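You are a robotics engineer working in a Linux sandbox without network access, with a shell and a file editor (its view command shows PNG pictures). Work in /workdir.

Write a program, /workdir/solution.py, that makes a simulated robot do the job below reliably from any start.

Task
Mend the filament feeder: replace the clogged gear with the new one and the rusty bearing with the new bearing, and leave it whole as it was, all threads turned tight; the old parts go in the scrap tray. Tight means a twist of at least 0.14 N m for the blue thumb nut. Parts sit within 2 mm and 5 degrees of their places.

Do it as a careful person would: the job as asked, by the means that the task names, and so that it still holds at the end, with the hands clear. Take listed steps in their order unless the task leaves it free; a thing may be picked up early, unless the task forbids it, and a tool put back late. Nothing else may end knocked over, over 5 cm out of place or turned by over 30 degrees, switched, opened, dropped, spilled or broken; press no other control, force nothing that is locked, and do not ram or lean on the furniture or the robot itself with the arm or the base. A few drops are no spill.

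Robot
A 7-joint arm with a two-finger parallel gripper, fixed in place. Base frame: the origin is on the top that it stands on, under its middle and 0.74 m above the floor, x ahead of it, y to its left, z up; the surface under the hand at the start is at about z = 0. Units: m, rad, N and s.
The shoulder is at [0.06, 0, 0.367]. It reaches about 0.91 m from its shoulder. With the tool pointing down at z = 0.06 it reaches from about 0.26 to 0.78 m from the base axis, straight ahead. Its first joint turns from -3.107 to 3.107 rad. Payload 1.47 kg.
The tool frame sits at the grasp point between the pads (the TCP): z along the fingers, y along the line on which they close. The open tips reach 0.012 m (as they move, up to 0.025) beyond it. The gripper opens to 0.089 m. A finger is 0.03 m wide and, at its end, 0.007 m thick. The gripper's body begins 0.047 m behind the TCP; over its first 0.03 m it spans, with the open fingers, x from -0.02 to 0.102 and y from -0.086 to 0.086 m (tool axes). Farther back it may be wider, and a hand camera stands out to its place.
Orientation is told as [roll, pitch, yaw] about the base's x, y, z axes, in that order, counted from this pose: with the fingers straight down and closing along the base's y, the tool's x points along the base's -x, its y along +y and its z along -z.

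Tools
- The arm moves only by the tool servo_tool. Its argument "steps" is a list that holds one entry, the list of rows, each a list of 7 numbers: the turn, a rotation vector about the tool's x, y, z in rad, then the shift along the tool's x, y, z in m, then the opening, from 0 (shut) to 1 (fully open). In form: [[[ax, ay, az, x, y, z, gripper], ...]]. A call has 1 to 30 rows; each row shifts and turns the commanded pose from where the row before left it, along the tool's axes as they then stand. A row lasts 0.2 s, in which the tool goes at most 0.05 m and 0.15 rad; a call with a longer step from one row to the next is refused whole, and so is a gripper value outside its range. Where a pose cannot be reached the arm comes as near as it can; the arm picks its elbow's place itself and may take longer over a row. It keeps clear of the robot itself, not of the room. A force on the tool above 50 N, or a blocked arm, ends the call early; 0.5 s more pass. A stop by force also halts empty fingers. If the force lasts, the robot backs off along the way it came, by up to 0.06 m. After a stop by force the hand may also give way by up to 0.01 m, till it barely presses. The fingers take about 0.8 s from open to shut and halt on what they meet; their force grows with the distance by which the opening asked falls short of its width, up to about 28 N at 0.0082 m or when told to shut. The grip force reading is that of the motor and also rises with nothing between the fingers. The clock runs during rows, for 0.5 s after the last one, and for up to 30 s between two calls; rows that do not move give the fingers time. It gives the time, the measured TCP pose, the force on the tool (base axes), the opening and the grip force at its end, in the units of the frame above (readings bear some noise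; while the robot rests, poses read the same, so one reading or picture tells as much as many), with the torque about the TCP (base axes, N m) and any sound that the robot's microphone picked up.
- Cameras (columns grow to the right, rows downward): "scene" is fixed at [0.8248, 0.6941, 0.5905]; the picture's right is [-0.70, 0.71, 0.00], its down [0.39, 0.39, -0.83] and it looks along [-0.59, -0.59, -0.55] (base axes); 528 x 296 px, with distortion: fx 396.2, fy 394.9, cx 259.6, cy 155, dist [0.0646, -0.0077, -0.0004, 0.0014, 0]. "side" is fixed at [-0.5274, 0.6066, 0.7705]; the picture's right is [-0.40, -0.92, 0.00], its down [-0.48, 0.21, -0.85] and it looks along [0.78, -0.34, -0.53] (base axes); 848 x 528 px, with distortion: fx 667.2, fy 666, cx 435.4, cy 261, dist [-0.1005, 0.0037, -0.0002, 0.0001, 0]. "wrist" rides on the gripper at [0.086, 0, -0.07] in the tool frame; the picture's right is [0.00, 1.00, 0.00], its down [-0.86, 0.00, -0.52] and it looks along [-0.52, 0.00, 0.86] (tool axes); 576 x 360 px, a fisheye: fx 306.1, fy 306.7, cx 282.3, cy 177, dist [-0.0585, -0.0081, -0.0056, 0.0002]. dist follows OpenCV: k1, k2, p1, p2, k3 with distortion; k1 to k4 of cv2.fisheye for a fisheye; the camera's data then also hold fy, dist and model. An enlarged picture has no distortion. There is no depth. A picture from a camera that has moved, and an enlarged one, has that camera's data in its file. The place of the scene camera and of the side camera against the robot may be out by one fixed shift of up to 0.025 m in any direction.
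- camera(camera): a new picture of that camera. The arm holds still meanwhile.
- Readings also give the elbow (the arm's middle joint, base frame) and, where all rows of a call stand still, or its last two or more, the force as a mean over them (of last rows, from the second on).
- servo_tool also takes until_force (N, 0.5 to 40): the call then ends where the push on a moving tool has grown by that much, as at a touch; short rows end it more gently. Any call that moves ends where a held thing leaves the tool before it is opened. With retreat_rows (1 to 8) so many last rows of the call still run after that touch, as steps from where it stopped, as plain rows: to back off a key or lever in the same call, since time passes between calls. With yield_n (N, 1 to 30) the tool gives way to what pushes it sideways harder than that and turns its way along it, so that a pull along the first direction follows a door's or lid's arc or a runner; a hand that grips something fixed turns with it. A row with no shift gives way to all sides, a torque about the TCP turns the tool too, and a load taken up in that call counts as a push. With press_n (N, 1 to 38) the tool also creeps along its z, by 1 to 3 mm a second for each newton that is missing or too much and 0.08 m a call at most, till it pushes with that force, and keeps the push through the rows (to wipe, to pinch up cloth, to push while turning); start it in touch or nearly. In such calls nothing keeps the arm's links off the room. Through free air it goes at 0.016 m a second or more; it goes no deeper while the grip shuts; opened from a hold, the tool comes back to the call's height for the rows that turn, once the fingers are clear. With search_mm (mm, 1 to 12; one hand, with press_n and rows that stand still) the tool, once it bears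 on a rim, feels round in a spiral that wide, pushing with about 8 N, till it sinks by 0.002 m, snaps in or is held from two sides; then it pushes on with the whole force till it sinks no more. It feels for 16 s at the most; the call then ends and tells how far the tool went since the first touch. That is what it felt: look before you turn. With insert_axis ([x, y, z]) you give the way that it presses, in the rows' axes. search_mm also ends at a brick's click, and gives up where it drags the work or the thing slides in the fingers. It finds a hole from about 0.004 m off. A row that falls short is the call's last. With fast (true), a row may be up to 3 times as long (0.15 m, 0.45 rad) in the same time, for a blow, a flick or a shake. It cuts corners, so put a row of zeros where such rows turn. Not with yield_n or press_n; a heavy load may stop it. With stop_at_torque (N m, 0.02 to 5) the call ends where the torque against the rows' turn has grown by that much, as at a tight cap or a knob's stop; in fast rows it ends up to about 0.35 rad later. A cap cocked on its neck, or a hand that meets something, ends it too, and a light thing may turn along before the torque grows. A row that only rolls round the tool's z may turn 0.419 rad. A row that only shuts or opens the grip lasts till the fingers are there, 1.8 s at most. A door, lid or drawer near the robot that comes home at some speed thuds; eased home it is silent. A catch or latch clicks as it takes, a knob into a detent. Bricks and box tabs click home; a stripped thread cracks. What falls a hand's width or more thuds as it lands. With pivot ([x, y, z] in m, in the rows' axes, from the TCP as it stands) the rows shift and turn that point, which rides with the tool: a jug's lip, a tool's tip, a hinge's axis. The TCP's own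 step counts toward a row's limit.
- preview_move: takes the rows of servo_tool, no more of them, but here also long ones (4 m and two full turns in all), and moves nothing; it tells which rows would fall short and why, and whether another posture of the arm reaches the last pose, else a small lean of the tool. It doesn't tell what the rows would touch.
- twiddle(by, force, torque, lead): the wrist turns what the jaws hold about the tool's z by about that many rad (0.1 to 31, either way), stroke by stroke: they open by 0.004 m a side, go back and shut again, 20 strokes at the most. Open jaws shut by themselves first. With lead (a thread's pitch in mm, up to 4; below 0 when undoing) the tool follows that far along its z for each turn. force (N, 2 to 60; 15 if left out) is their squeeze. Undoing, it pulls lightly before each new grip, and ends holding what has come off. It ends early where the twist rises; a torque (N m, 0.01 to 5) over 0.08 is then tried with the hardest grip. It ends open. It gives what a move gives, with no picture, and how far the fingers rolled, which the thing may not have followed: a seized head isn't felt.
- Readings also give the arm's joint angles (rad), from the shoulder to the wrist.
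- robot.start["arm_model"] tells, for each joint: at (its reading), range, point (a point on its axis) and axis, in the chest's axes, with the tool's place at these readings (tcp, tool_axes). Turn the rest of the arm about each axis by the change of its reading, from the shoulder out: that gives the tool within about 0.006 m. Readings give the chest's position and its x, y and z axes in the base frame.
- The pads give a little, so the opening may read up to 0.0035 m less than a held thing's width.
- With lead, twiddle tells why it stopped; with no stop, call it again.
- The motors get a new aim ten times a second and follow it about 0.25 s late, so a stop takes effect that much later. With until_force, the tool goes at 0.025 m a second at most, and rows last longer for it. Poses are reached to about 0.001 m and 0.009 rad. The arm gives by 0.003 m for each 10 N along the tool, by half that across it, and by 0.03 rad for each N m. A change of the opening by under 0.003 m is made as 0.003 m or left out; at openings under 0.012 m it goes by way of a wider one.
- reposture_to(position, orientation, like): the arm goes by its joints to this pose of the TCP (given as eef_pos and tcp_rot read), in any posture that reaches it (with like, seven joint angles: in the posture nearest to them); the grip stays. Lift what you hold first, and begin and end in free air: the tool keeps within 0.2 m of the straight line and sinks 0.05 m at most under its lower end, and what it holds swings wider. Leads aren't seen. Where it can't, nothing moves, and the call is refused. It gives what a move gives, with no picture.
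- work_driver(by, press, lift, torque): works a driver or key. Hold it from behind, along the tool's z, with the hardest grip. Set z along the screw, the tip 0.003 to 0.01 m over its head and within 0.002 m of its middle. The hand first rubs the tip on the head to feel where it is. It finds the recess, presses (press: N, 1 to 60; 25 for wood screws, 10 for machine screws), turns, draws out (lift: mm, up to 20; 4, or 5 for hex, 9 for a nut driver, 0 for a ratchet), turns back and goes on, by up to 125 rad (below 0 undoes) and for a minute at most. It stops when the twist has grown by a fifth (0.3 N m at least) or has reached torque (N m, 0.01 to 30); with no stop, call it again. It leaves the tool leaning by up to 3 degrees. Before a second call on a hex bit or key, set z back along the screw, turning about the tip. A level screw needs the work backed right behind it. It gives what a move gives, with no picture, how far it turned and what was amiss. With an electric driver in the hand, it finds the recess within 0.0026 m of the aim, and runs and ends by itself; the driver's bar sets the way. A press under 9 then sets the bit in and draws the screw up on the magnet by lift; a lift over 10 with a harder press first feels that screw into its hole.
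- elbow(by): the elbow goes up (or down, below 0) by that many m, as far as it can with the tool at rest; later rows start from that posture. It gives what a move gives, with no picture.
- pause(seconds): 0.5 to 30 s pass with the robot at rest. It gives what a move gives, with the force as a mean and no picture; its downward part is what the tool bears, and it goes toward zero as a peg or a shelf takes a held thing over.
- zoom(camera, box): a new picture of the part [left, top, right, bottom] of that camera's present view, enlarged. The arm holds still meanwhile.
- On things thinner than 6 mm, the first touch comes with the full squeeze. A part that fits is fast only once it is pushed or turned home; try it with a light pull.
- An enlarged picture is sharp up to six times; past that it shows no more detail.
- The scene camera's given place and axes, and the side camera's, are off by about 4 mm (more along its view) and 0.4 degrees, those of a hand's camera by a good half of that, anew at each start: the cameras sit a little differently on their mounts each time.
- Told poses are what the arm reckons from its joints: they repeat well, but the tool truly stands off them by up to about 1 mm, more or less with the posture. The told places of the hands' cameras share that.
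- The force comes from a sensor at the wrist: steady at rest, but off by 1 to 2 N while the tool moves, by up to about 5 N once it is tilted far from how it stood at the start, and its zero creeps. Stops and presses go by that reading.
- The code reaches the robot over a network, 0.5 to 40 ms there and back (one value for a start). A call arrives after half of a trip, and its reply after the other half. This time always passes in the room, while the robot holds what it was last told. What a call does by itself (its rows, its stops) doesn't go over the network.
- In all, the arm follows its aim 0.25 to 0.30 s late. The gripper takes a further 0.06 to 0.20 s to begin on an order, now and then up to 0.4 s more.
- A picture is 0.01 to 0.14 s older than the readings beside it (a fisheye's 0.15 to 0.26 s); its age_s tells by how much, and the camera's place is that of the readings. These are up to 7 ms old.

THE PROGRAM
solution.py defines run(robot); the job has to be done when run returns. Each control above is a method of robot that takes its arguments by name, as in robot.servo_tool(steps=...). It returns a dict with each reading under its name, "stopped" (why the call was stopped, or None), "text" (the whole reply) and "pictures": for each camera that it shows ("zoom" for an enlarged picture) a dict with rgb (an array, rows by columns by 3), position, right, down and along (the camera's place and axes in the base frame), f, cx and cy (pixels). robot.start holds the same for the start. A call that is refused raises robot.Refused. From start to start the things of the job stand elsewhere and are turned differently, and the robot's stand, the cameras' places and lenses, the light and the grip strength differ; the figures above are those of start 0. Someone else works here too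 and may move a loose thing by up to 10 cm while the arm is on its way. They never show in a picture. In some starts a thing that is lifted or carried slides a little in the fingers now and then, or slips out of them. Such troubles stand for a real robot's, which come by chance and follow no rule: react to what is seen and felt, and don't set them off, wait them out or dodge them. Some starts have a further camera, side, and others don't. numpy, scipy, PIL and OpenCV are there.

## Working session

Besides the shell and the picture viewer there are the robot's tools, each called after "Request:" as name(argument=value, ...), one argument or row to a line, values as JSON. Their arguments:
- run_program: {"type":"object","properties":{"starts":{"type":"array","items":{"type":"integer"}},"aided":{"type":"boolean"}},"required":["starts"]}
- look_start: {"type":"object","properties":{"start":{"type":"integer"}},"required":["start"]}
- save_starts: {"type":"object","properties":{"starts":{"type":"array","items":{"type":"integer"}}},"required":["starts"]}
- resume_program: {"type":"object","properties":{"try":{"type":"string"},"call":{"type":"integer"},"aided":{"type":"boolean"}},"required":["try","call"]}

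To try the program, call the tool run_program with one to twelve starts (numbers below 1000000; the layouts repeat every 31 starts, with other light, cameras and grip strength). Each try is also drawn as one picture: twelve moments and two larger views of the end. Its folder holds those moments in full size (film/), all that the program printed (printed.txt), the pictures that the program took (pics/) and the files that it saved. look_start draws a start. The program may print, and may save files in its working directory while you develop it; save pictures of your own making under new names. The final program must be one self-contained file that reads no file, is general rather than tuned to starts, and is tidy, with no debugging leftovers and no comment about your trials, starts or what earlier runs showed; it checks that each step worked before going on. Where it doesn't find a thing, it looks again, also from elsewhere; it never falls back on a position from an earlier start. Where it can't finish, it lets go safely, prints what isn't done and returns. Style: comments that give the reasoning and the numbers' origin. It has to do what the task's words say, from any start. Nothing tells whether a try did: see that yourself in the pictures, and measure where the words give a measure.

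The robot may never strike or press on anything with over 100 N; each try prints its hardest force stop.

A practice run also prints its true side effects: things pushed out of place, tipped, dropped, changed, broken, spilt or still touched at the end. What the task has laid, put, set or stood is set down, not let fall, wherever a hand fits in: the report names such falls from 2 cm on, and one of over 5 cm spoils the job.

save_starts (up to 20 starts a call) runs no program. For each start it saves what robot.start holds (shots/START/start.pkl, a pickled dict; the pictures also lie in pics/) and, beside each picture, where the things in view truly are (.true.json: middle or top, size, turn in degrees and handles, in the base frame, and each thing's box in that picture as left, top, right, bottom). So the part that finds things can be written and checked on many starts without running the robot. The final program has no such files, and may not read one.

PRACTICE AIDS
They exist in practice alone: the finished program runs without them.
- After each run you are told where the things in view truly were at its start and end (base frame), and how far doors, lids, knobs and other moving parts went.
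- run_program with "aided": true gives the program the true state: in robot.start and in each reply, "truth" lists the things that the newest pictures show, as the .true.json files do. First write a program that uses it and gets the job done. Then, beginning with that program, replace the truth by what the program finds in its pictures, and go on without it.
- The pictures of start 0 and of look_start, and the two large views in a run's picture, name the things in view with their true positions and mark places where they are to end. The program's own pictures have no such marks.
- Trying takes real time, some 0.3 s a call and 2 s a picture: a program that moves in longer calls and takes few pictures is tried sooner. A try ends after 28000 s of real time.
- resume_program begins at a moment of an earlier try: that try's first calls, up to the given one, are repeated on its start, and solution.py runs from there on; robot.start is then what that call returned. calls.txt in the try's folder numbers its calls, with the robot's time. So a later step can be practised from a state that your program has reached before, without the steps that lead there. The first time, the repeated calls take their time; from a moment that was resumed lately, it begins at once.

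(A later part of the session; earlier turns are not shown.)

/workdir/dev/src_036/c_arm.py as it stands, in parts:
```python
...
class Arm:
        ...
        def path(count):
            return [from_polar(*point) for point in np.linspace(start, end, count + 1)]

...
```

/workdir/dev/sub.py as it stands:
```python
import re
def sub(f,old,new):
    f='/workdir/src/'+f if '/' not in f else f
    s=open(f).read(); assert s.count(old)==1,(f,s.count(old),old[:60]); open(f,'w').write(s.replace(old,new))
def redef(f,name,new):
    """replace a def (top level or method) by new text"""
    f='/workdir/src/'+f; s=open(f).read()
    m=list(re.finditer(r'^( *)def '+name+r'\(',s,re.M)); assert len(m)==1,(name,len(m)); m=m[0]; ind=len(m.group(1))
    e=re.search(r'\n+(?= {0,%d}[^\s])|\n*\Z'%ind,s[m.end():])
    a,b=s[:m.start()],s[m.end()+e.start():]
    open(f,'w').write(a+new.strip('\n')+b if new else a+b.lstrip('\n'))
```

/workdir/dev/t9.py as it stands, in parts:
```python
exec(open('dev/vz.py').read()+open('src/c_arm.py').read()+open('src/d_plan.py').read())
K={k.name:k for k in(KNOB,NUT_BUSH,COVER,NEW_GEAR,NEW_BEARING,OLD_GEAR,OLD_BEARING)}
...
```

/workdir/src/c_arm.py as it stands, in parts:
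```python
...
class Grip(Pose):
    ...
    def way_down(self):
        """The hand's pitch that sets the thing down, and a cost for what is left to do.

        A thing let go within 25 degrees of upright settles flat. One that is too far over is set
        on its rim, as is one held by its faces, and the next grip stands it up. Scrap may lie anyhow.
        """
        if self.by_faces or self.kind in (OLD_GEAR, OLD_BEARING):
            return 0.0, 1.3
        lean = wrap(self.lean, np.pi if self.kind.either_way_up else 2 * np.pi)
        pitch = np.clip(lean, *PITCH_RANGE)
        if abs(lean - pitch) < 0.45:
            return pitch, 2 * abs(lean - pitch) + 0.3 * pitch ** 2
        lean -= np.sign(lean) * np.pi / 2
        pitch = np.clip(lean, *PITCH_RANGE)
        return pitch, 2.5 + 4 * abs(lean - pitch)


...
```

```bash
cd /workdir && cat src/b_vision.py src/e_eyes.py
```

```text
# ---------------------------------------------------------------------------------------------
# Pictures
# ---------------------------------------------------------------------------------------------

class Camera:
    """A camera with x to the picture's right, y down and z along its view."""

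    def __init__(self, picture):
        self.told = Pose(picture["position"],
                         np.c_[picture["right"], picture["down"], picture["along"]])
        self.pose = self.told
        self.focal = np.array([picture["f"], picture.get("fy", picture["f"])])
        self.centre = np.array([picture["cx"], picture["cy"]])
        self.size = np.array(picture["rgb"].shape[1::-1])
        # The fixed cameras only tell roughly where to go, so their slight distortion is ignored.
        self.fisheye = picture["dist"] if picture.get("model") == "fisheye" else None

    def correct(self, mount):
        """Allow for how the camera truly sits: a shift and a rotation vector in its own axes."""
        self.pose = self.told.moved(*mount[:3]).turned(*mount[3:])

    def project(self, points):
        local = self.pose.local(np.atleast_2d(points))
        if self.fisheye is None:
            scale = 1 / np.maximum(local[:, 2], MM)
        else:
            radius = length(local[:, :2]) + 1e-9
            angle = np.minimum(np.arctan2(radius, local[:, 2]), 1.3)    # the model folds back later
            scale = angle * np.polyval([*self.fisheye[::-1], 1], angle ** 2) / radius
        return local[:, :2] * scale[:, None] * self.focal + self.centre

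    def on_level(self, pixels, z):
        """Where the rays through pixels of a picture without distortion come to the height z."""
        flat = (np.atleast_2d(pixels) - self.centre) / self.focal
        rays = np.c_[flat, np.ones(len(flat))] @ self.pose.R.T
        return self.pose.p + rays * (z - self.pose.p[2]) / np.minimum(rays[:, 2:], -0.01)

    def inside(self, pixels):
        return ((pixels >= 0) & (pixels <= self.size - 1)).all(-1)

    def box_round(self, point, radius):
        """The square of the picture round a ball, no smaller than a sixfold zoom makes useful."""
        half = radius / length(point - self.pose.p) * self.focal[0]
        half = int(np.clip(half, self.size[0] / 12, self.size[1] / 2))
        middle = np.clip(self.project(point)[0], half, self.size - half).astype(int)
        return np.r_[middle - half, middle + half].tolist()


class View(Camera):
    """A picture, with the solids (each with its pose) that may stand in the way of the view."""

    def __init__(self, picture, screens=()):
        super().__init__(picture)
        self.screens = screens
        smooth = cv2.GaussianBlur(picture["rgb"].astype(np.float32) / 255, (0, 0), 1.0)
        self.hue, self.saturation, self.value = cv2.split(cv2.cvtColor(smooth, cv2.COLOR_RGB2HSV))
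        self.blueness = smooth[..., 2] / np.maximum(smooth[..., 0], 0.01)

    def mask(self, colour):
        (first, last), (least, most) = colour.hue, colour.saturation
        # Near black, grain alone makes up colours: ask for 3 % of full scale between channels.
        coloured = (self.saturation * self.value > 0.03) | (least == 0)
        mask = (((self.hue - first) % 360 <= last - first) & coloured
                & (self.saturation >= least) & (self.saturation <= most))
        if colour.polished:
            mask |= (self.value > np.median(self.value)) & (self.saturation < least) & ~self.mask(TABLE)
        if colour.dark:
            # In any light the table, shaded or not, has 1.4 times the blue to red of a grey thing.
            table = np.median(np.r_[self.blueness[self.mask(TABLE)], 1.4])
            darkest, brightest = np.array(colour.dark) * np.median(self.value)
            mask &= (darkest <= self.value) & (self.value < brightest) & (self.blueness < table / 1.17)
            mask = ndimage.binary_opening(mask, np.ones((3, 3)))    # orange blurs into blue as grey
        return mask

    def sample(self, image, points):
        """The image's values where the points are seen, zero outside it."""
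        pixels = self.project(points)
        column, row = np.clip(pixels.round().astype(int), 0, self.size - 1).T
        return image[row, column] * self.inside(pixels)

    def sees(self, points, margin=0.0):
        seen = self.inside(self.project(points))
        for solid, pose in self.screens:
            seen &= ~solid.hides(pose, self.pose.p, points, margin)
        return seen

    def share(self, colour, points):
        """The share of the points that show a colour, of those that are in view."""
        shown = self.sample(self.mask(colour), points)[self.sees(points)]
        return shown.mean() if len(shown) else 0.0

    def open_to(self, z):
        """The pixels whose rays get down to that height unhindered, worked out for every third."""
        grid = np.indices(self.size // 3).T * 3 + 1
        seen = self.sees(self.on_level(grid.reshape(-1, 2), z), margin=1 * MM)
        return cv2.resize(seen.reshape(grid.shape[:2]).astype(np.uint8), self.size.tolist())

    def outlines(self, kind, near, within):
        """The patches round a point with the colour and about the size of a kind, nearest first."""
        mask = self.mask(kind.colour).astype(np.uint8)
        if kind.colour.common:
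            mask &= self.open_to(near[2])
        gap = kind.colour.gap * self.focal[0] / length(near - self.pose.p)
        bridge = cv2.getStructuringElement(cv2.MORPH_ELLIPSE, (max(3, int(gap) | 1),) * 2)
        mask = cv2.morphologyEx(mask, cv2.MORPH_CLOSE, bridge)
        heights = np.maximum(near[2], np.r_[0, LEVELS] + kind.height / 2)
        found = []
        for contour in cv2.findContours(mask, cv2.RETR_LIST, cv2.CHAIN_APPROX_SIMPLE)[0]:
            if cv2.contourArea(contour, oriented=True) > -20:       # a hole or a speck
                continue
            centre, radius = cv2.minEnclosingCircle(contour)
            places = np.vstack([self.on_level(centre, z) for z in heights])
            place = places[np.argmax([*self.sees(places[:-1]), True])]      # the lowest one in view
            span = 2 * radius * self.pose.local(place)[2] / self.focal[0]
            if 0.55 < span / kind.span < 1.9 and length((place - near)[:2]) < within:
                found.append(Outline(self, contour[:, 0], place))
        return sorted(found, key=lambda outline: length((outline.place - near)[:2]))


class Outline:
    """A patch's convex hull, kept as how far it reaches in each of a fan of directions.

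    Glare, bores and shadows inside a thing leave its hull as it is.
    """
    ANGLES = np.linspace(0, 2 * np.pi, 48, endpoint=False)
    FAN = np.array([np.cos(ANGLES), np.sin(ANGLES)])

    def __init__(self, view, pixels, place):
        self.view, self.place = view, place
        reaches = pixels @ self.FAN
        self.reach = reaches.max(0) + 0.25      # the edge lies beyond the last pixel's middle
        # Where the patch ends at the picture's border or at a screen, the thing may go on.
        beyond = pixels[reaches.argmax(0)] + 4 * np.sign(self.FAN.T)
        self.cut = ~view.sees(view.on_level(beyond, place[2]), margin=1 * MM)

    def misfit(self, kind, pose):
        """By how much (mm) such a thing at that pose would stand out, in each direction."""
        view = self.view
        pixels = view.project(kind.coloured_points(pose, view.pose.p))
        gap = ((pixels @ self.FAN).max(0) - self.reach) * ~self.cut
        return gap * view.pose.local(self.place)[2] / view.focal[0] / MM


def fit(kind, outlines, start, freedom):
    """The pose near `start` that explains the outlines best, and the mean misfit that is left.

    freedom: the likely size of the shift (mm) along and the turn (degrees) about each of the
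    start's axes; zero holds one fixed. The loss grows only linearly, so that a piece of outline
    spoilt by a reflection or a neighbour pulls little.
    """
    scale = np.array(freedom) * np.repeat([MM, np.pi / 180], 3)
    free = np.flatnonzero(scale)

    def pose_of(values):
        change = np.zeros(6)
        change[free] = values * scale[free]
        return start.moved(*change[:3]).turned(*change[3:])

    def misfits(values):
        pose = pose_of(values)
        return np.concatenate([outline.misfit(kind, pose) for outline in outlines])

    def residuals(values):
        under_table = max(0.0, -pose_of(values).at(kind.body)[:, 2].min() / MM - 0.5)
        return np.r_[misfits(values), 0.2 * values, 10 * under_table]

    result = least_squares(residuals, np.zeros(len(free)), loss="soft_l1", f_scale=0.2,
                           ftol=1e-3, max_nfev=40)
    telling = sum((~outline.cut).sum() for outline in outlines)
    return pose_of(result.x), np.abs(misfits(result.x)).sum() / max(telling, 1) * MM


def locate(kind, outlines):
    """The pose of a loose thing, standing, leaning or lying, and the mean misfit that is left."""
    def best(starts, freedom):
        return min((fit(kind, outlines, start, freedom) for start in starts), key=lambda r: r[1])

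    spin = 0 if kind.round else 90
    middle = np.mean([outline.place for outline in outlines], 0)
    headings = [Pose([*middle[:2], kind.height / 2], turn(z=i * np.pi / 4)) for i in range(4)]
    standing, misfit = best(headings[:1] if kind.round else headings, (50, 50, 0, 0, 0, spin))
    if misfit < 0.1 * MM or kind is TRAY:
        return standing, misfit
    tipped = [start.at_height(middle[2]).turned(x=tilt)
              for start in headings for tilt in (-0.5, 0.5, np.pi / 2)]
    free, free_misfit = best([standing] + tipped, (30, 30, 30, 60, 60, spin))
    # More freedom always fits a little better; it counts only where it fits much better.
    off_table = free.tilt > 0.1 or abs(free.p[2] - standing.p[2]) > 2.5 * MM
    return (free, free_misfit) if off_table and free_misfit < 0.6 * misfit else (standing, misfit)


def top_up(thing, pose, views):
    """The pose with its z through the thing's top, which an outline cannot tell.

    The knob and the nuts have a plain top, even to 5 % in brightness, and underneath a lead-in
    whose shading is 15 % or more. With no steep view of a face, a thing lies as it was put.
    """
    kind = thing.kind
    pose = pose if pose.R[2, 2] > 0 else pose.turned(x=np.pi)
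    if kind.either_way_up:
        return pose
    radii = np.arange(0.5, 8, 0.25) * MM
    face = pose.at(np.vstack([circle(radius, kind.height / 2) for radius in radii]))
    shadings = []
    for view in views:
        eye = pose.local(view.pose.p)
        off_bush = ndimage.distance_transform_edt(~ndimage.binary_fill_holes(view.mask(YELLOW)))
        plastic = view.sample(off_bush * length(eye) / view.focal[0] > 0.6 * MM, face)
        values = view.sample(view.value, face)[plastic & view.sees(face)]
        if eye[2] > 0.6 * length(eye) and len(values) > 0.3 * len(face):
            shadings.append(np.percentile(np.abs(values / np.median(values) - 1), 97))
    upright = min(shadings) < 0.1 if shadings else pose.R[:, 2] @ thing.pose.R[:, 2] > 0
    return pose if upright else pose.turned(x=np.pi)


FEEDER_SCORE = 0.2      # the feeder scores about 0.5, its picture on the leaflet about 0.1


def find_feeder(view):
    """How well the best place in a picture matches the closed feeder (0 to 1), and its pose.

    The red knob has the yellow cover and then a blue nut on either side. The leaflet shows that
    pattern too, but only the real one has the table round it.
    """
    def patch(xs, ys, z):
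        return np.array(list(itertools.product(xs, ys, [z]))) * MM

    red, yellow, blue = view.mask(RED), view.mask(YELLOW), view.mask(BLUE)
    cues = [(red, patch([-10, 0, 10], [-10, 0, 10], 85)),
            (view.mask(TABLE), patch([-70, -35, 0, 35, 70], [-60, 60], 0))]
    for side in ([1, 1, 1], [-1, 1, 1]):
        cues += [(yellow, side * patch([19, 24, 29], [-13, 0, 13], 74)),
                 (blue, side * patch([39, 51], [-6, 0, 6], 83))]

    # Any red pixel may be the knob's middle; one for each 3 mm is enough.
    places = view.on_level(np.argwhere(red)[:, ::-1], 85 * MM) * [1, 1, 0]
    places = np.unique((places / (3 * MM)).round(), axis=0) * 3 * MM
    best = 0.0, None
    for yaw in np.arange(0, np.pi, 0.06) if len(places) else ():
        score = np.ones(len(places))
        for mask, points in cues:
            spots = places[:, None] + points @ turn(z=yaw).T
            score *= view.sample(mask, spots.reshape(-1, 3)).reshape(len(places), -1).mean(1)
        if score.max() > best[0]:
            best = score.max(), Pose(places[score.argmax()], turn(z=yaw))
    return best


def calibrate(views, feeder):
    """The feeder's pose and the error of the hand camera's mount, and the median misfit left.

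    The views show the closed feeder with the hand rolled to different angles. A fault of the
    mount turns with the hand while the feeder stays, which tells the two apart.
    """
    def nut(pose, x):
        return pose.moved(x=x, z=FOOT_HEIGHT[NUT] + NUT.height / 2)

    sightings = [(x, outline) for view in views for x in (-STUD_X, STUD_X)
                 for outline in view.outlines(NUT_BUSH, feeder.at([x, 0, POST_TOP]), 15 * MM)[:1]]
    if len(sightings) < 1.5 * len(views):
        raise Retry("the feeder's nuts are not in view")

    # Likely sizes of the errors: the mount's as the camera is specified, the feeder's generous.
    scale = np.array([2.5 * MM] * 3 + [0.004] * 3 + [20 * MM, 20 * MM, 0.3])

    def state(values):
        mount, (x, y, yaw) = np.split(values * scale, [6])
        return feeder.moved(x, y).turned(z=yaw), mount

    def misfits(values):
        pose, mount = state(values)
        for view in views:
            view.correct(mount)
        return np.concatenate([outline.misfit(NUT_BUSH, nut(pose, x)) for x, outline in sightings])

    result = least_squares(lambda values: np.r_[misfits(values), 0.5 * values], np.zeros(9),
                           loss="soft_l1", f_scale=0.2)
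    return *state(result.x), np.median(np.abs(misfits(result.x))) * MM


# ---------------------------------------------------------------------------------------------
# Looking
# ---------------------------------------------------------------------------------------------

class Eyes:
    """Carries the hand camera about to find and measure things."""

    def __init__(self, robot, arm):
        self.robot, self.arm = robot, arm
        self.scene = None
        self.mount = np.zeros(6)
        self.lens = Camera(robot.start["pictures"]["wrist"])
        self.lens_on_tool = arm.measured.inverse() @ self.lens.told

    def screens(self, but=None):
        """The solids on the bench that may hide something."""
        if self.scene is None:
            return []
        return [(FEEDER, self.scene.feeder), (ROBOT_PLATE, BASE)] + [
            (thing.kind.solid, thing.pose) for thing in self.scene.standing()
            if thing not in (but, self.arm.held)]

    def view(self, box=None, subject=None):
        """The hand camera's whole picture, or a part of it enlarged."""
        if box is None:
            picture = self.robot.camera(camera="wrist")["pictures"]["wrist"]
        else:
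            picture = self.robot.zoom(camera="wrist", box=box)["pictures"]["zoom"]
        arm, gap = self.arm, self.arm.reading["opening"]
        fingers = Solid(np.array(finger_boxes(gap, gap)) + [-2, 2] * 3)     # 2 mm to spare all round
        screens = self.screens(subject) + [(fingers, arm.measured)]
        if arm.held not in (None, subject):
            screens.append((arm.held.kind.solid, arm.measured @ arm.grip))
        view = View(picture, screens)
        view.correct(self.mount)
        return view

    def zoom(self, point, radius, subject=None):
        self.lens.pose = self.arm.measured @ self.lens_on_tool
        return self.view(self.lens.box_round(point, radius), subject)

    def go(self, pose):
        """Go to a pose to look from, with empty fingers out of the view."""
        self.arm.rise()
        if not self.arm.held:
            self.arm.open(FULL_OPENING)
        self.arm.travel(pose)

    def feeder_from_afar(self):
        """The feeder's rough pose from the fixed cameras. The hand moves aside if it hides it."""
        start = to_polar(self.arm.pose)
        for aside in ([0, 0, 0], [0, 0.12, 0.05], [0.2, 0, 0.1], [-0.2, 0, 0.1]):
            if any(aside):
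                self.arm.move(Pose(from_polar(*start[:3] + aside).p, self.arm.pose.R))
            for name in sorted(set(self.robot.start["pictures"]) - {"wrist"}):
                whole = View(self.robot.camera(camera=name)["pictures"][name])
                _, pose = find_feeder(whole)
                if pose is None:
                    continue
                box = whole.box_round(pose.at([0, 0, PLATE_TOP]), 0.12)
                score, pose = find_feeder(View(self.robot.zoom(camera=name, box=box)["pictures"]["zoom"]))
                if score > FEEDER_SCORE:
                    return pose
        raise Retry("the feeder is not to be seen")

    def measure_feeder(self):
        """The feeder's exact pose; the same pictures tell how the hand camera sits."""
        rough = self.feeder_from_afar()
        azimuth, radius = bearing_of(rough.p)
        # Between these distances the elbow stays over the shoulder, clear of a wall behind it.
        self.arm.unfold(azimuth, np.clip(radius + 0.03, 0.42, 0.55), 0.38)
        score, rough = find_feeder(self.zoom(rough.at([0, 0, PLATE_TOP]), 0.12))
        if score < FEEDER_SCORE:
            raise Retry("the feeder is not under the hand")
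        azimuth, radius = bearing_of(rough.p)
        views = []
        for z, roll, sideways in [(0.21, -1.1, 0), (0.145, -2.2, 0.025), (0.145, -1.1, -0.025),
                                  (0.145, 0, 0.035), (0.145, 0, -0.035), (0.145, 1.1, 0.025),
                                  (0.145, 2.2, -0.025)]:
            self.go(from_polar(azimuth, max(radius, z + 0.12), z, roll=roll).moved(y=sideways))
            views.append(self.zoom(rough.at([0, 0, POST_TOP]), 0.06))
        feeder, self.mount, misfit = calibrate(views, rough)
        if misfit > 0.4 * MM:
            raise Retry("the pictures of the feeder do not agree")
        return feeder

    def viewpoints(self, point, subject):
        """Poses that put the camera on four sides of a point, those with a free view first."""
        azimuth, radius = bearing_of(point)
        pitch = 0.35 if radius > UPRIGHT_REACH else 0.0
        z = TRAVEL_HEIGHT + max(0.0, point[2] - 0.05)
        poses = [from_polar(azimuth, np.clip(radius, 0.27, 0.72), z, pitch, roll=roll)
                 for roll in (-0.6, 0.6, 1.9, -1.9)]
        round_it = point + circle(12 * MM)

        def hidden(pose):
            eye = pose.at(self.lens_on_tool.p)
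            return max(solid.hides(place, eye, round_it).mean().round(1)
                       for solid, place in self.screens(subject))

        return sorted(poses, key=hidden)

    def overviews(self):
        """Goes to poses high over the bench, one after the other, and maps the table from each."""
        azimuth, _ = bearing_of(self.scene.feeder.p)
        for radius, pitch, roll in [(0.62, 0.25, 0), (0.40, 0, 0), (0.5, 0, -1.5), (0.5, 0, 1.5)]:
            self.go(from_polar(azimuth, radius, 0.35, pitch, roll=roll))
            self.scene.update(self.view())
            yield

    def tiles(self):
        """The present view in six overlapping parts, each enlarged three times."""
        width, height = self.lens.size
        side = int(width / 3)
        return [self.view([left, top, left + side, top + side])
                for top in (0, int(0.38 * height))
                for left in (int(share * width) for share in (0.06, 0.333, 0.606))]

    def sightings(self, thing, views):
        """Places where the views show something like the thing, the likeliest first."""
        kind, found = thing.kind, []
        for view, look in itertools.product(views, kind.looks):
            for outline in view.outlines(look, self.scene.feeder.at([0, 0, kind.height / 2]), 0.5):
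                if outline.cut.mean() > 0.7:
                    continue
                pose, misfit = locate(look, [outline])
                if misfit < 2 * kind.tolerance and self.scene.may_lie_at(pose.p, kind, view):
                    found.append((misfit, outline.place))   # one view tells its distance badly
        known = [other.pose.p for other in self.scene.things
                 if other.kind is kind and other is not thing and other.fitted]
        for _, place in sorted(found, key=lambda sighting: sighting[0]):
            if all(length((place - other)[:2]) > 25 * MM for other in known):
                known.append(place)
                yield place

    def places_to_try(self, thing):
        """Where the thing was; then what shows round there, all over the bench, and at last from
        close by round the feeder and the tray, which hide the most."""
        def round_about(point):
            for pose in self.viewpoints(point, thing):
                self.go(pose)
                yield from self.sightings(thing, [self.zoom(point, 0.14, thing)])

        if thing.pose is not None:
            yield thing.pose.p
            yield from round_about(thing.pose.p)
        for _ in self.overviews():
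            yield from self.sightings(thing, self.tiles())
        yield from round_about(self.scene.feeder.at([0, 0, POST_TOP]))
        for other in self.scene.things:
            if other.kind is TRAY and other is not thing and other.pose is not None:
                yield from round_about(other.pose.p)

    def agreed_pose(self, thing, place, views):
        """The thing's pose near a place, on which the most views agree, two at least; or None."""
        seen = {look: [outline for view in views for outline in view.outlines(look, place, 35 * MM)[:1]]
                for look in thing.kind.looks}
        for count in range(len(views), 1, -1):
            fits = [locate(look, some) for look, outlines in seen.items()
                    for some in itertools.combinations(outlines, count)
                    if sum(1 - outline.cut.mean() for outline in some) > 0.8]
            for pose, misfit in sorted(fits, key=lambda result: result[1]):
                if misfit < thing.kind.tolerance and any(
                        self.scene.may_lie_at(pose.p, thing.kind, view) for view in views):
                    return top_up(thing, pose, views)
        return None

    def measure(self, thing, place):
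        """The thing's pose, or None if it is not at that place. Two views do for one that stands
        flat on the table; any other is harder to judge and gets four."""
        kind, views = thing.kind, []
        for viewpoint in self.viewpoints(place, thing):
            self.go(viewpoint)
            self.scene.update(self.view())
            views.append(self.zoom(place, kind.length / 2 + 35 * MM, thing))
            if len(views) == 2:
                if not any(view.outlines(look, place, 35 * MM) for view in views for look in kind.looks):
                    return None
                pose = self.agreed_pose(thing, place, views)
                if pose and pose.tilt < 0.001:
                    return pose
        return self.agreed_pose(thing, place, views)

    def find(self, thing, doubted=False):
        """Note where a loose thing is. If its last place is doubted, all others are tried first."""
        places = self.places_to_try(thing)
        if doubted:
            others = (place for place in places if length(place - thing.pose.p) > 40 * MM)
            places = itertools.chain(others, [thing.pose.p])
        for place in places:
            pose = self.measure(thing, place)
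            if pose is not None:
                self.scene.put(thing, pose)
                return
        raise GiveUp(f"the {thing.kind.name} is nowhere to be seen")

    def still_there(self, thing):
        """A last look before the fingers go down round a thing: its outline is where it was, or
        at least no table shows in its place."""
        kind, pose = thing.kind, thing.pose
        view = self.zoom(pose.p, kind.length / 2 + 15 * MM, thing)
        return view.share(TABLE, pose.at(0.6 * kind.body)) < 0.1 or any(
            np.median(np.abs(outline.misfit(kind, pose))) < 1.5
            for outline in view.outlines(kind, pose.p, 30 * MM))
```

```bash
cd /workdir && cat dev/o1.py dev/build.sh dev/sum.sh; ls dev; cat dev/flip.py
```

```text
# offline check of the regrip plans from random fallen poses
import sys,time
exec(open('solution.py').read().split('# ======================= dev hook')[0])
np.set_printoptions(suppress=True,linewidth=200,precision=2)
def case(i):
    rng=np.random.default_rng(i);kind=[NUT,KNOB,NEW_GEAR][i%3];tilt=np.pi if i%4==0 and kind is not NEW_GEAR else np.pi/2
    feeder=Pose([rng.uniform(.3,.55),0,0],turn(z=rng.uniform(0,6.3)));th=Thing(kind)
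    s=Scene(feeder,[th]);s.bare[:]=(s.cells[:,0]<.68)&(s.cells[:,1]>-.17);s.bare&=~s.footprint([feeder.at(FEEDER.tops(.003))])
    s.put(th,Pose(feeder.at([0,rng.choice([-.08,.08]),kind.height/2 if tilt>2 else kind.width/2]),turn(z=rng.uniform(0,6.3))@turn(x=tilt)));out=[];t=time.process_time()
    for i in range(6):
        o=s.choose(list(grips(kind,th.pose)),th);g=Grip(kind,o.pose.inverse()@th.pose)
        if g.fit_to_mount(): out.append('OK'); break
        pitch,c=g.way_down()
        room,radius=s.depth(s.bare)-kind.length/2,bearing_of(s.cells)[1]
        cost=2*length(s.cells-feeder.p)+30*np.maximum(0,.04-room)
        u=np.flatnonzero((room>.015)&(.29+.2*max(pitch,0)<radius)&(radius<.62))
        spots=[(cost[i],s.cells[i]) for i in u[np.argsort(cost[u])][:3000:25]]
        o2=s.choose([x.dearer(strain_to_stand_up(kind,x.pose@g)) for x in set_downs(g,pitch,spots,0)],th);P=o2.pose@g
        out.append(f'{"F" if g.by_faces else "w"}{to_polar(o.pose)[[1,3,4,5]]}>{to_polar(o2.pose)[[1,3,5]]}={np.degrees(np.arccos(P.R[2,2])):.0f}'.replace('0.','.').replace('  ',' '))
        if P.tilt<.5: P=Pose([*P.p[:2],kind.height/2])
        else: P=Pose([*P.p[:2],kind.width/2],turn(z=np.arctan2(P.R[1,2],P.R[0,2]))@turn(y=np.pi/2))
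        s.bare|=s.footprint([th.pose.at(kind.body)]);s.put(th,P)
    return ' '.join([kind.name[-4:],*out,f'{time.process_time()-t:.0f}s'])
from multiprocessing import Pool
print(*Pool(2).map(case,range(18)),sep='\n')
#!/bin/bash
# build.sh            -> final solution.py ; build.sh dev [extra.py] -> with logging hook
cd /workdir; cat src/[a-f]_*.py > solution.py
if [ "$1" = dev ]; then cat dev/hook.py >> solution.py; [ -n "$2" ] && cat dev/$2.py >> solution.py; fi
python -c "import ast;ast.parse(open('solution.py').read())" && wc -l solution.py
#!/bin/bash
for d in /workdir/runs/$1_*; do echo "== ${d##*/}"; grep -E "Again|DROP|SHORT|FORCE|Stopped|mended|CRASH|Error" $d/ev.txt | sed -e 's/ [0-9]*s\]/]/; s/  */ /g; s/\. / /g; s/\.\]/]/g; s/Not done.*//; s/Again: //' | awk '/DROP/{d=$1} !($1==d&&/left the/){k=$0; sub(/^[^ ]* /,"",k); if(k==p){c++} else {if(c)print "   x"c+1; c=0; print}; p=k} END{if(c)print "   x"c+1}' | cut -c1-120; done
build.sh
c1.py
c2.py
cal.pkl
col.py
cr.py
drop.py
e.sh
e1.py
e10.py
e11.py
e12.py
e13.py
e2.py
e3.py
e4.py
e5.py
e6.py
e7.py
e8.py
e9.py
ev.sh
faces.pkl
flip.py
hook.py
lg.sh
lib.py
mk.sh
mont.py
o1.py
o2.py
o3.py
o4.py
o5.py
o6.py
o7.py
ov.py
ov2.py
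pic.py
sol_035_dev.py
sol_036_ok.py
sp.py
src_036
sub.py
sum.sh
t1.py
t2.py
t3.py
t4.py
t5.py
t6.py
t7.py
t8.py
t9.py
tq.py
tr.py
vz.py
x1.py

# ---- practice: turn parts over / on their rim first, then let the job cope
def _main(robot):
    mount=Job.mount; done=set(); real=top_up
    def m2(s,part):
        if part not in done and part.kind is not COVER and part is not s.nuts[1]:
            done.add(part); k=part.kind; e=k.either_way_up
            try:
                for i in range(1 if e else 2):
                    s.eyes.find(part); k.either_way_up=False
                    part.pose=part.pose.turned(x=np.pi); s.pick_up(part); s.arm.rise(); s.put_on_table(); part.pose=part.pose.turned(x=np.pi); k.either_way_up=e
            finally: k.either_way_up=e; print('DROP: upset',k.name)
        return mount(s,part)
    Job.mount=m2
    _run(robot)
```

```bash
cd /workdir && python - <<'E'
import sys;sys.path.insert(0,'dev')
from sub import *
sub('src/c_arm.py',"            return 0.0, 1.3\n","            return 0.0, 2.2\n")
sub('src/c_arm.py',"return pitch, 2 * abs(lean - pitch) + 0.3 * pitch ** 2","return pitch, 3 * abs(lean - pitch) + 0.3 * pitch ** 2")
E
dev/build.sh; time OMP_NUM_THREADS=1 python dev/o1.py
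```

```text
1664 solution.py
 nut w[ .48 -.19 .58 -1.24]>[ .47 .95 -. ]=91 w[ .5 -.36 .16 .07]>[ .49 .95 -. ]=16 OK 3s
knob w[ .34 .36 -.15 1.64]>[ .47 .95 -. ]=26 OK 2s
gear w[ .39 -.24 -.37 .99]>[.48 .29 1.21]=11 OK 1s
 nut w[ .34 .03 .39 -2.12]>[.48 .3 1.2 ]=16 OK 1s
knob w[ .49 -.26 .04 -.14]>[ .5  .95 -. ]=111 w[ .52 -.18 .17 .04]>[ .48 .95 -. ]=26 OK 5s
gear w[ .36 .59 -.18 -.26]>[ .37 -.6 -. ]=159 OK 2s
 nut F[ .31 .  -.  .64]>[ .45 -.  1.31]=90 w[ .46 -.31 .24 -.18]>[ .49 .95 -. ]=16 OK 2s
knob w[ .46 -.34 -.1  .28]>[ .48 .95 -. ]=16 OK 1s
gear w[ .33 -.62 .15 -.51]>[.48 .28 1.22]=179 OK 1s
 nut F[ .54 -.  -.  1.42]>[ .37 -.  -1.31]=90 w[ .38 -.31 -.24 .18]>[.48 .95 . ]=16 OK 2s
knob F[ .4  .  .  -.89]>[ .41 -.  -1.31]=90 w[ .43 -.55 .02 .31]>[.46 .95 . ]=6 OK 2s
gear w[ .29 -.23 -.08 1.13]>[ .53 .95 -. ]=26 OK 2s
 nut w[ .29 -.2  .16 -.67]>[.48 .3 1.2 ]=111 w[ .48 -.1 -.34 1.28]>[.48 .31 1.19]=16 OK 4s
knob w[ .4 -.51 -.21 -.36]>[ .51 .95 -. ]=11 OK 1s
gear w[ .5 -.05 .24 -.58]>[ .46 .95 -. ]=154 OK 1s
 nut w[ .34 -.07 -.16 1.18]>[ .48 .95 -. ]=26 OK 1s
knob w[ .36 -.31 .16 -.45]>[ .46 .95 -. ]=106 w[ .49 -.36 .16 .07]>[.48 .3 1.19]=16 OK 3s
gear F[.52 .06 .06 .74]>[ .38 -.  -1.31]=90 w[.38 .68 .17 .21]>[ .42 -.59 .21]=16 OK 3s
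real	0m22.737s
user	0m37.819s
sys	0m0.229s
```

```bash
cd /workdir && dev/build.sh dev flip; cat dev/hook.py; cat dev/drop.py
```

```text
1743 solution.py


# ======================= dev hook =======================
import pickle as _pk, time as _tm, traceback as _tb
np.set_printoptions(suppress=True,linewidth=200)
_S={'n':0,'t':0,'T':{},'pic':0}
def _log(*x,f='log.txt'):
    with open(f,'a') as h: h.write(f"[{_S['n']} {_S['t']:.0f}s] "+' '.join(map(str,x))+'\n')
def print(*x): _log(*x); _log(*x,f='ev.txt')
_NAME={'hand knob':'red hand knob','thumb nut':'blue thumb nut','cover':'feeder cover'}
def _truth(kind,p):
    c=_S['T'].get(_NAME.get(kind.name,kind.name))
    return c and min(c,key=lambda t:length(np.array(t['centre'])-p))
class _Proxy:
    def __init__(s,r): s.r=r; s.start=r.start; s.Refused=r.Refused; s.upd(r.start)
    def upd(s,r):
        new={}
        for t in r.get('truth') or []:
            if 'centre' in t: new.setdefault(t['name'],[]).append(t)
        _S['T'].update(new)
    def __getattr__(s,name):
        def call(**kw):
            r=getattr(s.r,name)(**kw); _S['n']+=1; _S['t']=r.get('time_s',_S['t']); s.upd(r)
            who='<'.join(f.name for f in _tb.extract_stack()[-2:-6:-1] if f.name not in('follow','attempt','run','_w','view'))
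            if name in('camera','zoom'):
                p=dict(list(r['pictures'].values())[0]); j=_S.get('job')
                p['rgb']=cv2.imencode('.png',p['rgb'][...,::-1])[1]; p['truth']=r.get('truth'); p['who']=who
                if j: p.update(mount=j.eyes.mount,tcp=(j.arm.measured.p,j.arm.measured.R),opening=j.arm.reading['opening'],feeder=j.scene and (j.scene.feeder.p,j.scene.feeder.R),held=j.arm.held and j.arm.held.kind.name,grip=j.arm.grip and (j.arm.grip.p,j.arm.grip.R))
                _pk.dump(p,open(f"p{_S['n']:04d}.pkl",'wb')); _log(name,who)
            else:
                if 'out of reach' in r['text']: print('SHORT',who,r['eef_pos'],[l[45:150] for l in r['text'].split('\n') if 'out of reach' in l])
                if r['stopped'] and ('limit' in r['stopped'] or 'blocked' in r['stopped']): print('FORCE',who,r['stopped'][:75])
                if r.get('heard') and 'thud' in str(r['heard']): print('THUD',who)
                o={k:v for k,v in kw.items() if k not in('steps','like','position','orientation','seconds')}
                _log(who,len(kw.get('steps',[[]])[0]),o or '',*(f"{k}={r[v]}".replace(', ',',') for k,v in(('p','eef_pos'),('r','tcp_rot'),('F','wrist_force'),('o','opening'))),f"Mz={r['moment'][2]}",'e=%d,%d'%tuple(1000*(turn(z=-bearing_of(np.array(r['eef_pos']))[0])@(r['elbow']-SHOULDER))[:2]),r.get('heard') or '',(r['stopped'] or '')[10:70])
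            return r
        return call
def _wrapm(cls,name,after):
    f=getattr(cls,name)
    def _w(s,*a,**k):
        t=_tm.process_time(); r=f(s,*a,**k); after(s,r,_tm.process_time()-t,*a); return r
    setattr(cls,name,_w)
def _wrapf(name,after):
    f=globals()[name]
    def _w(*a,**k):
        r=f(*a,**k); after(r,*a); return r
    globals()[name]=_w
def _err(kind,P):
    t=_truth(kind,P.p)
    return f"tilt {np.degrees(np.arccos(np.clip(P.R[2,2],-1,1))):.0f}"+(f"/{t['tilt']} err {((P.p-t['centre'])*1000).round(1)}" if t else '')
_wrapm(Eyes,'measure',lambda s,r,dt,th,pl: print('measure',th.kind.name,pl.round(3),'NONE' if r is None else _err(th.kind,r)))
_wrapm(Scene,'choose',lambda s,r,dt,o,th: print('choose',th.kind.name,to_polar(r[1])[1:].round(2),round(r[2]*1000),round(r[3]*1000),f'{dt:.1f}s'))
_wrapm(Arm,'feel_round',lambda s,r,dt: print('spiral',s.held.kind.name))
_wrapm(Job,'snap_on',lambda s,r,dt,*a: print('pushed',s.arm.reading['wrist_force'][2]))
_wrapm(Job,'tighten',lambda s,r,dt,h: print('tighten',r))
_wrapm(Job,'feel_gap',lambda s,r,dt,p: print('gap',p.kind.name,round(r*1000,1)))
_wrapf('calibrate',lambda r,*a: print('calib',(r[1]*1000).round(1),round(r[2]*1000,2),_err(COVER,r[0].moved(z=.072)),round(np.degrees(r[0].yaw),2)))
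_wrapf('find_feeder',lambda r,*a: _log('feeder score',round(r[0],2)))
_wrapf('locate',lambda r,k,o: _log('locate',k.name,len(o),r[0].p.round(4),f'misfit {r[1]*1000:.2f} cut',[round(x.cut.mean(),1).item() for x in o],_err(k,r[0])))
_wrapm(Job,'__init__',lambda s,*a: _S.update(job=s))
_run=run
def run(robot):
    try: globals().get('_main',_run)(_Proxy(robot))
    except Exception: print('CRASH',_tb.format_exc()[-900:])

# ---- own drops, to practise the recovery
_DROP={'hand knob':2,'thumb nut':2,'cover':1,'rusty bearing':1,'clogged gear':1,'new gear':1,'new bearing':1}
def _main(robot):
    rng=np.random.default_rng(int(robot.start['pictures']['wrist']['rgb'].sum()))
    travel=Arm.travel; follow=Arm.follow; st={'on':False}
    def t2(s,goal):
        if s.held and _DROP.get(s.held.kind.name,0)>0 and (s.held.kind not in (KNOB,NUT,COVER) or rng.random()<.5):
            _DROP[s.held.kind.name]-=1; s.rise(); st['on']=True
        try: travel(s,goal)
        finally: st['on']=False
    def f2(s,path,**o):
        if st['on'] and s.held and len(path)>2:
            st['on']=False; k=max(0,min(len(path)-2,rng.integers(-1,len(path)))); th=s.held
            if k: follow(s,path[:k])
            s.opening=s.grip.width+.006
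            try: follow(s,path[k:k+2])
            finally:
                s.opening=0
                try: s.follow([s.pose]*8)
                finally:
                    robot.camera(camera='scene'); robot.camera(camera='wrist'); F=_S['job'].scene.feeder
                    print('DROP',th.kind.name,'hand',(F.local(s.pose.p)*1000).round(),'->',*(f"{(F.local(np.array(t['centre']))*1000).round()} tilt {t['tilt']}" for t in _S['T'][_NAME.get(th.kind.name,th.kind.name)]))
        return follow(s,path,**o)
    Arm.travel=t2; Arm.follow=f2
    _run(robot)
```

Request:
run_program(
  starts=[25,26,29,4],
  aided=true,
)

```text
start 25: the program ran to its end; ended at 2136 s after 1337 calls; force stops 0; side effects: none; picture: runs/040_start25/film.png
truly, at the start (base frame, m): new gear middle [0.1, -0.344, 0.008], turned 97.0 degrees; new bearing middle [0.289, -0.333, 0.006], turned 124.0 degrees; feeder cover middle [0.18, -0.286, 0.072], turned 135.0 degrees; blue thumb nut middle [0.212, -0.318, 0.082], turned 135.0 degrees; blue thumb nut middle [0.149, -0.255, 0.082], turned 135.0 degrees; red hand knob middle [0.18, -0.286, 0.085], turned 135.0 degrees; rusty bearing middle [0.166, -0.272, 0.057], turned 135.0 degrees; feeder scrap top [0.074, -0.207, 0.004], turned 83.0 degrees; leaflet middle [-0.059, -0.457, 0.133], turned 139.0 degrees; spares block middle [0.35, -0.399, 0.006], turned 135.0 degrees; scrap tray middle [0.074, -0.207, 0.014], turned 83.0 degrees
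truly, at the end (base frame, m): new gear middle [0.181, -0.286, 0.057], turned 126.0 degrees; new bearing middle [0.166, -0.272, 0.057], turned 160.0 degrees; feeder cover middle [0.181, -0.287, 0.072], turned 135.0 degrees; blue thumb nut middle [0.212, -0.318, 0.083], turned -166.0 degrees; blue thumb nut middle [0.149, -0.255, 0.082], turned 151.0 degrees; red hand knob middle [0.18, -0.286, 0.085], turned 135.0 degrees; clogged gear middle [0.095, -0.233, 0.012], turned 9.0 degrees; rusty bearing middle [0.063, -0.244, 0.01], turned 97.0 degrees; feeder scrap top [0.074, -0.207, 0.004], turned 83.0 degrees; scrap tray middle [0.074, -0.207, 0.014], turned 83.0 degrees; leaflet middle [-0.059, -0.456, 0.133], turned 139.0 degrees; spares block middle [0.35, -0.399, 0.006], turned 135.0 degrees

start 26: the program ran to its end; ended at 1607 s after 1078 calls; force stops 0; side effects: none; picture: runs/040_start26/film.png
truly, at the start (base frame, m): new gear middle [0.342, -0.362, 0.008], turned 167.0 degrees; new bearing middle [0.135, -0.366, 0.006], turned -55.0 degrees; feeder cover middle [0.225, -0.43, 0.072], turned 90.0 degrees; blue thumb nut middle [0.225, -0.475, 0.082], turned 90.0 degrees; blue thumb nut middle [0.225, -0.385, 0.082], turned 90.0 degrees; red hand knob middle [0.225, -0.43, 0.085], turned 90.0 degrees; feeder scrap top [0.195, -0.2, 0.004], turned 90.0 degrees; scrap tray middle [0.195, -0.2, 0.014], turned 90.0 degrees; leaflet middle [-0.053, -0.476, 0.133], turned 80.0 degrees; spares block middle [0.265, -0.63, 0.006], turned 90.0 degrees
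truly, at the end (base frame, m): new gear middle [0.225, -0.43, 0.057], turned 168.0 degrees; new bearing middle [0.225, -0.41, 0.057], turned 156.0 degrees; feeder cover middle [0.225, -0.431, 0.071], turned 90.0 degrees; blue thumb nut middle [0.225, -0.475, 0.083], turned 143.0 degrees; blue thumb nut middle [0.225, -0.385, 0.082], turned 98.0 degrees; red hand knob middle [0.225, -0.43, 0.085], turned 94.0 degrees; clogged gear middle [0.211, -0.193, 0.012], turned 68.0 degrees; rusty bearing middle [0.194, -0.221, 0.01], turned 101.0 degrees; feeder scrap top [0.195, -0.2, 0.004], turned 90.0 degrees; scrap tray middle [0.195, -0.2, 0.014], turned 90.0 degrees; pleated filter middle [0.25, 0.04, 0.025], turned 92.0 degrees; filter grille middle [0.335, 0.06, 0.025], turned 93.0 degrees; filter fan middle [0.22, 0.12, 0.025], turned 88.0 degrees; carbon cartridge middle [0.34, 0.125, 0.025], turned 95.0 degrees; leaflet middle [-0.053, -0.476, 0.133], turned 80.0 degrees; filter grille middle [0.125, 0.155, 0.025], turned 94.0 degrees

start 29: the program ran to its end; ended at 1702 s after 1075 calls; force stops 0; side effects: none; picture: runs/040_start29/film.png
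truly, at the start (base frame, m): new gear middle [0.545, 0.225, 0.008], turned -21.0 degrees; new bearing middle [0.653, 0.191, 0.006], turned 168.0 degrees; feeder cover middle [0.43, 0.225, 0.072], turned 180.0 degrees; blue thumb nut middle [0.475, 0.225, 0.082], turned 180.0 degrees; blue thumb nut middle [0.385, 0.225, 0.082], turned 180.0 degrees; red hand knob middle [0.43, 0.225, 0.085], turned 180.0 degrees; clogged gear middle [0.43, 0.225, 0.057], turned 180.0 degrees; rusty bearing middle [0.41, 0.225, 0.057], turned 180.0 degrees; feeder scrap top [0.2, 0.195, 0.004], turned 180.0 degrees; leaflet middle [0.522, 0.03, 0.133], turned 176.0 degrees
truly, at the end (base frame, m): new gear middle [0.43, 0.225, 0.057], turned 103.0 degrees; new bearing middle [0.41, 0.225, 0.057], turned 56.0 degrees; feeder cover middle [0.431, 0.225, 0.071], turned 180.0 degrees; blue thumb nut middle [0.385, 0.225, 0.082], turned -155.0 degrees; blue thumb nut middle [0.475, 0.225, 0.083], turned -55.0 degrees; red hand knob middle [0.43, 0.225, 0.085], turned -82.0 degrees; clogged gear middle [0.185, 0.209, 0.012], turned -166.0 degrees; rusty bearing middle [0.222, 0.201, 0.01], turned -129.0 degrees; feeder scrap top [0.2, 0.195, 0.004], turned 180.0 degrees; scrap tray middle [0.2, 0.195, 0.014], turned 180.0 degrees; pleated filter middle [-0.04, 0.25, 0.025], turned -178.0 degrees; filter grille middle [-0.06, 0.335, 0.025], turned -177.0 degrees; filter fan middle [-0.12, 0.22, 0.025], turned 178.0 degrees; carbon cartridge middle [-0.125, 0.34, 0.025], turned -175.0 degrees; leaflet middle [0.522, 0.03, 0.133], turned 176.0 degrees; carbon cartridge middle [-0.19, 0.23, 0.025], turned 177.0 degrees

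start 4: the program ran to its end; ended at 1795 s after 1129 calls; force stops 0; side effects: none; picture: runs/040_start4/film.png
truly, at the start (base frame, m): new gear middle [0.533, 0.18, 0.008], turned 61.0 degrees; new bearing middle [0.716, 0.191, 0.006], turned -168.0 degrees; feeder cover middle [0.43, 0.175, 0.072], turned 180.0 degrees; blue thumb nut middle [0.475, 0.175, 0.082], turned 180.0 degrees; blue thumb nut middle [0.385, 0.175, 0.082], turned 180.0 degrees; red hand knob middle [0.43, 0.175, 0.085], turned 180.0 degrees; feeder scrap top [0.2, 0.145, 0.004], turned 180.0 degrees; spares block middle [0.63, 0.215, 0.006], turned 180.0 degrees; scrap tray middle [0.2, 0.145, 0.014], turned 180.0 degrees
truly, at the end (base frame, m): new gear middle [0.43, 0.175, 0.057], turned -18.0 degrees; new bearing middle [0.41, 0.175, 0.057], turned -80.0 degrees; feeder cover middle [0.43, 0.176, 0.072], turned 180.0 degrees; blue thumb nut middle [0.385, 0.175, 0.082], turned -164.0 degrees; blue thumb nut middle [0.475, 0.175, 0.083], turned -137.0 degrees; red hand knob middle [0.43, 0.175, 0.085], turned 157.0 degrees; clogged gear middle [0.172, 0.141, 0.012], turned -144.0 degrees; rusty bearing middle [0.235, 0.152, 0.01], turned -169.0 degrees; feeder scrap top [0.2, 0.145, 0.004], turned 180.0 degrees; scrap tray middle [0.2, 0.145, 0.014], turned 180.0 degrees; pleated filter middle [-0.04, 0.2, 0.025], turned -178.0 degrees; filter grille middle [-0.06, 0.285, 0.025], turned -177.0 degrees; leaflet middle [0.392, -0.086, 0.133], turned -169.0 degrees; filter fan middle [-0.12, 0.17, 0.025], turned 178.0 degrees; carbon cartridge middle [-0.125, 0.29, 0.025], turned -175.0 degrees; spares block middle [0.63, 0.215, 0.006], turned 180.0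 degrees
```

```bash
cd /workdir; dev/sum.sh 040; cp -r src dev/src_040
```

```text
== 040_start25
[394] DROP: upset new gear
[419] the new gear needs a straighter grip.
   x2
[536] DROP: upset new bearing
[676] DROP: upset thumb nut
[697] the thumb nut needs a straighter grip.
   x2
[777] the thumb nut left the fingers.
[803] the thumb nut needs a straighter grip.
   x2
[883] the thumb nut left the fingers.
[904] the thumb nut needs a straighter grip.
[1180] DROP: upset hand knob
[1200] the hand knob needs a straighter grip.
   x3
[1337] The feeder is mended and the old parts are in the scrap tray.
== 040_start26
[333] DROP: upset new gear
[362] the new gear needs a straighter grip.
[440] DROP: upset new bearing
[641] DROP: upset thumb nut
[929] DROP: upset hand knob
[939] something is in the way of the hand.
[964] the hand knob needs a straighter grip.
   x2
[1078] The feeder is mended and the old parts are in the scrap tray.
== 040_start29
[325] DROP: upset new gear
[352] the new gear needs a straighter grip.
[426] DROP: upset new bearing
[449] the new bearing does not go on its post.
[594] DROP: upset thumb nut
[618] the thumb nut needs a straighter grip.
   x2
[951] DROP: upset hand knob
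[968] the hand knob needs a straighter grip.
   x2
[1075] The feeder is mended and the old parts are in the scrap tray.
== 040_start4
[355] DROP: upset new gear
[384] the new gear needs a straighter grip.
[468] DROP: upset new bearing
[494] the new bearing needs a straighter grip.
[645] DROP: upset thumb nut
[663] the thumb nut needs a straighter grip.
   x2
[984] DROP: upset hand knob
[1004] the hand knob needs a straighter grip.
   x2
[1128] The feeder is mended and the old parts are in the scrap tray.
```

```bash
cd /workdir && cat dev/e.sh dev/lg.sh; dev/e.sh 040_start29 395 500; dev/lg.sh 040_start29 436 452
```

```text
#!/bin/bash
awk -v a=$2 -v b=$3 '{n=substr($1,2)+0} n>=a&&n<=b' /workdir/runs/$1/ev.txt | grep -v "measure scrap" | sed 's/  */ /g; s/ [0-9]*s\]/]/; s/0\.\([0-9]\)/.\1/g' | cut -c1-${W:-110}
#!/bin/bash
# lg.sh RUN_startN from to : compact log lines
awk -v a=$2 -v b=$3 '{n=substr($1,2)+0} n>=a&&n<=b' /workdir/runs/$1/log.txt | grep -v "^\[[0-9]* [0-9]*s\] \(camera\|zoom\|locate\)" | sed -e 's/the force on the tool//; s/until_force/uf/; s/stop_at_torque/sat/; s/changed by as much.*/touch/; s/ [0-9]*s\]/]/; s/0\.\([0-9]\)/.\1/g; s/<\(take\|mount\)\b//g' | cut -c1-${W:-190}
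[400] measure new bearing [.654 .19 .006] tilt 0/0 err [ .5 -1. -.5]
[400] choose new bearing [ .62 .03 -.22 .58 -1.19] 22 36 .6s
[415] choose new bearing [.56 .03 .29 .92 1.21] 22 32 2.5s
[426] DROP: upset new bearing
[436] measure new bearing [.605 .169 .021] tilt 0/180 err [ .7 -.7 -.5]
[436] choose new bearing [ .57 .03 -0. -0. .33] 22 36 .2s
[449] Again: the new bearing does not go on its post.
[452] choose new bearing [ .36 .03 -0. -0. .26] 22 32 .0s
[467] measure new bearing [.326 .249 .005] tilt 0/180 err [ .6 -1.3 -.5]
[467] choose new bearing [ .36 .03 -0. -0. .4 ] 22 36 .0s
[493] gap new bearing .1
[436] measure new bearing [.605 .169 .021] tilt 0/180 err [ .7 -.7 -.5]
[436] choose new bearing [ .57  .03 -0.   -0.    .33] 22 36 .2s
[437] travel<pick_up 5  p=[.5956,.182,.1449] r=[-.002,-.002,3.14] F=[-.9,-.8,.0] o=.0889 Mz=.0 e=199,8  
[438] rest<open<pick_up 1  p=[.5957,.182,.1448] r=[-.002,-.002,3.14] F=[-.8,-.9,-.2] o=.0357 Mz=.0 e=199,8  
[439] move<lower<pick_up 21 {'uf': 5} p=[.5953,.1825,.062] r=[-.002,-.002,3.14] F=[-.7,-.5,.0] o=.0357 Mz=.01 e=234,8  
[440] rest<lower<pick_up 1  p=[.5953,.1825,.0618] r=[-.002,-.002,3.14] F=[-.7,-.7,-.2] o=.0357 Mz=.0 e=234,8  
[442] move<lower<pick_up 18 {'uf': 5} p=[.5958,.1826,.0263] r=[-.002,-.002,3.14] F=[-.9,-.8,.1] o=.0357 Mz=.0 e=250,8  
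[443] rest<lower<pick_up 1  p=[.5956,.1826,.0264] r=[-.002,-.002,3.14] F=[-.8,-.6,.2] o=.0357 Mz=.0 e=249,9  
[444] rest<shut_on<pick_up 1  p=[.5957,.1825,.0265] r=[-.002,-.002,3.14] F=[-.9,-.6,.4] o=.022 Mz=.0 e=249,9  
[445] move<rise 12  p=[.5955,.1817,.1453] r=[-.002,-.002,3.14] F=[-.6,-.4,-.4] o=.022 Mz=-.02 e=199,7  
[446] travel<slide_on 16  p=[.4098,.224,.1451] r=[-.002,-.002,3.14] F=[-.7,-.8,-.6] o=.022 Mz=.0 e=98,0  
[447] move<lower<slide_on 17 {'uf': 5} p=[.4106,.2242,.0946] r=[-.002,-.002,3.14] F=[-.5,-.8,-.4] o=.022 Mz=.0 e=139,0  
[448] rest<lower<slide_on 1  p=[.4105,.2242,.0944] r=[-.002,-.002,3.14] F=[-.6,-.8,-.4] o=.022 Mz=.0 e=139,0  
[449] move<feel<slide_on 11 {'uf': 6} p=[.4107,.2247,.087] r=[-.004,.0,3.14] F=[-.9,-.9,4.1] o=.022 Mz=-.01 e=146,0  
[449] Again: the new bearing does not go on its post.
[450] move<rise<withdraw 7  p=[.4099,.2237,.1455] r=[-.002,-.002,3.14] F=[-1.0,-.6,-.6] o=.022 Mz=-.01 e=98,0  
[451] rest<put_on_table 1  p=[.41,.2238,.1454] r=[-.002,-.002,3.14] F=[-.8,-.6,-.5] o=.022 Mz=-.02 e=98,0  
[452] choose new bearing [ .36  .03 -0.   -0.    .26] 22 32 .0s
```

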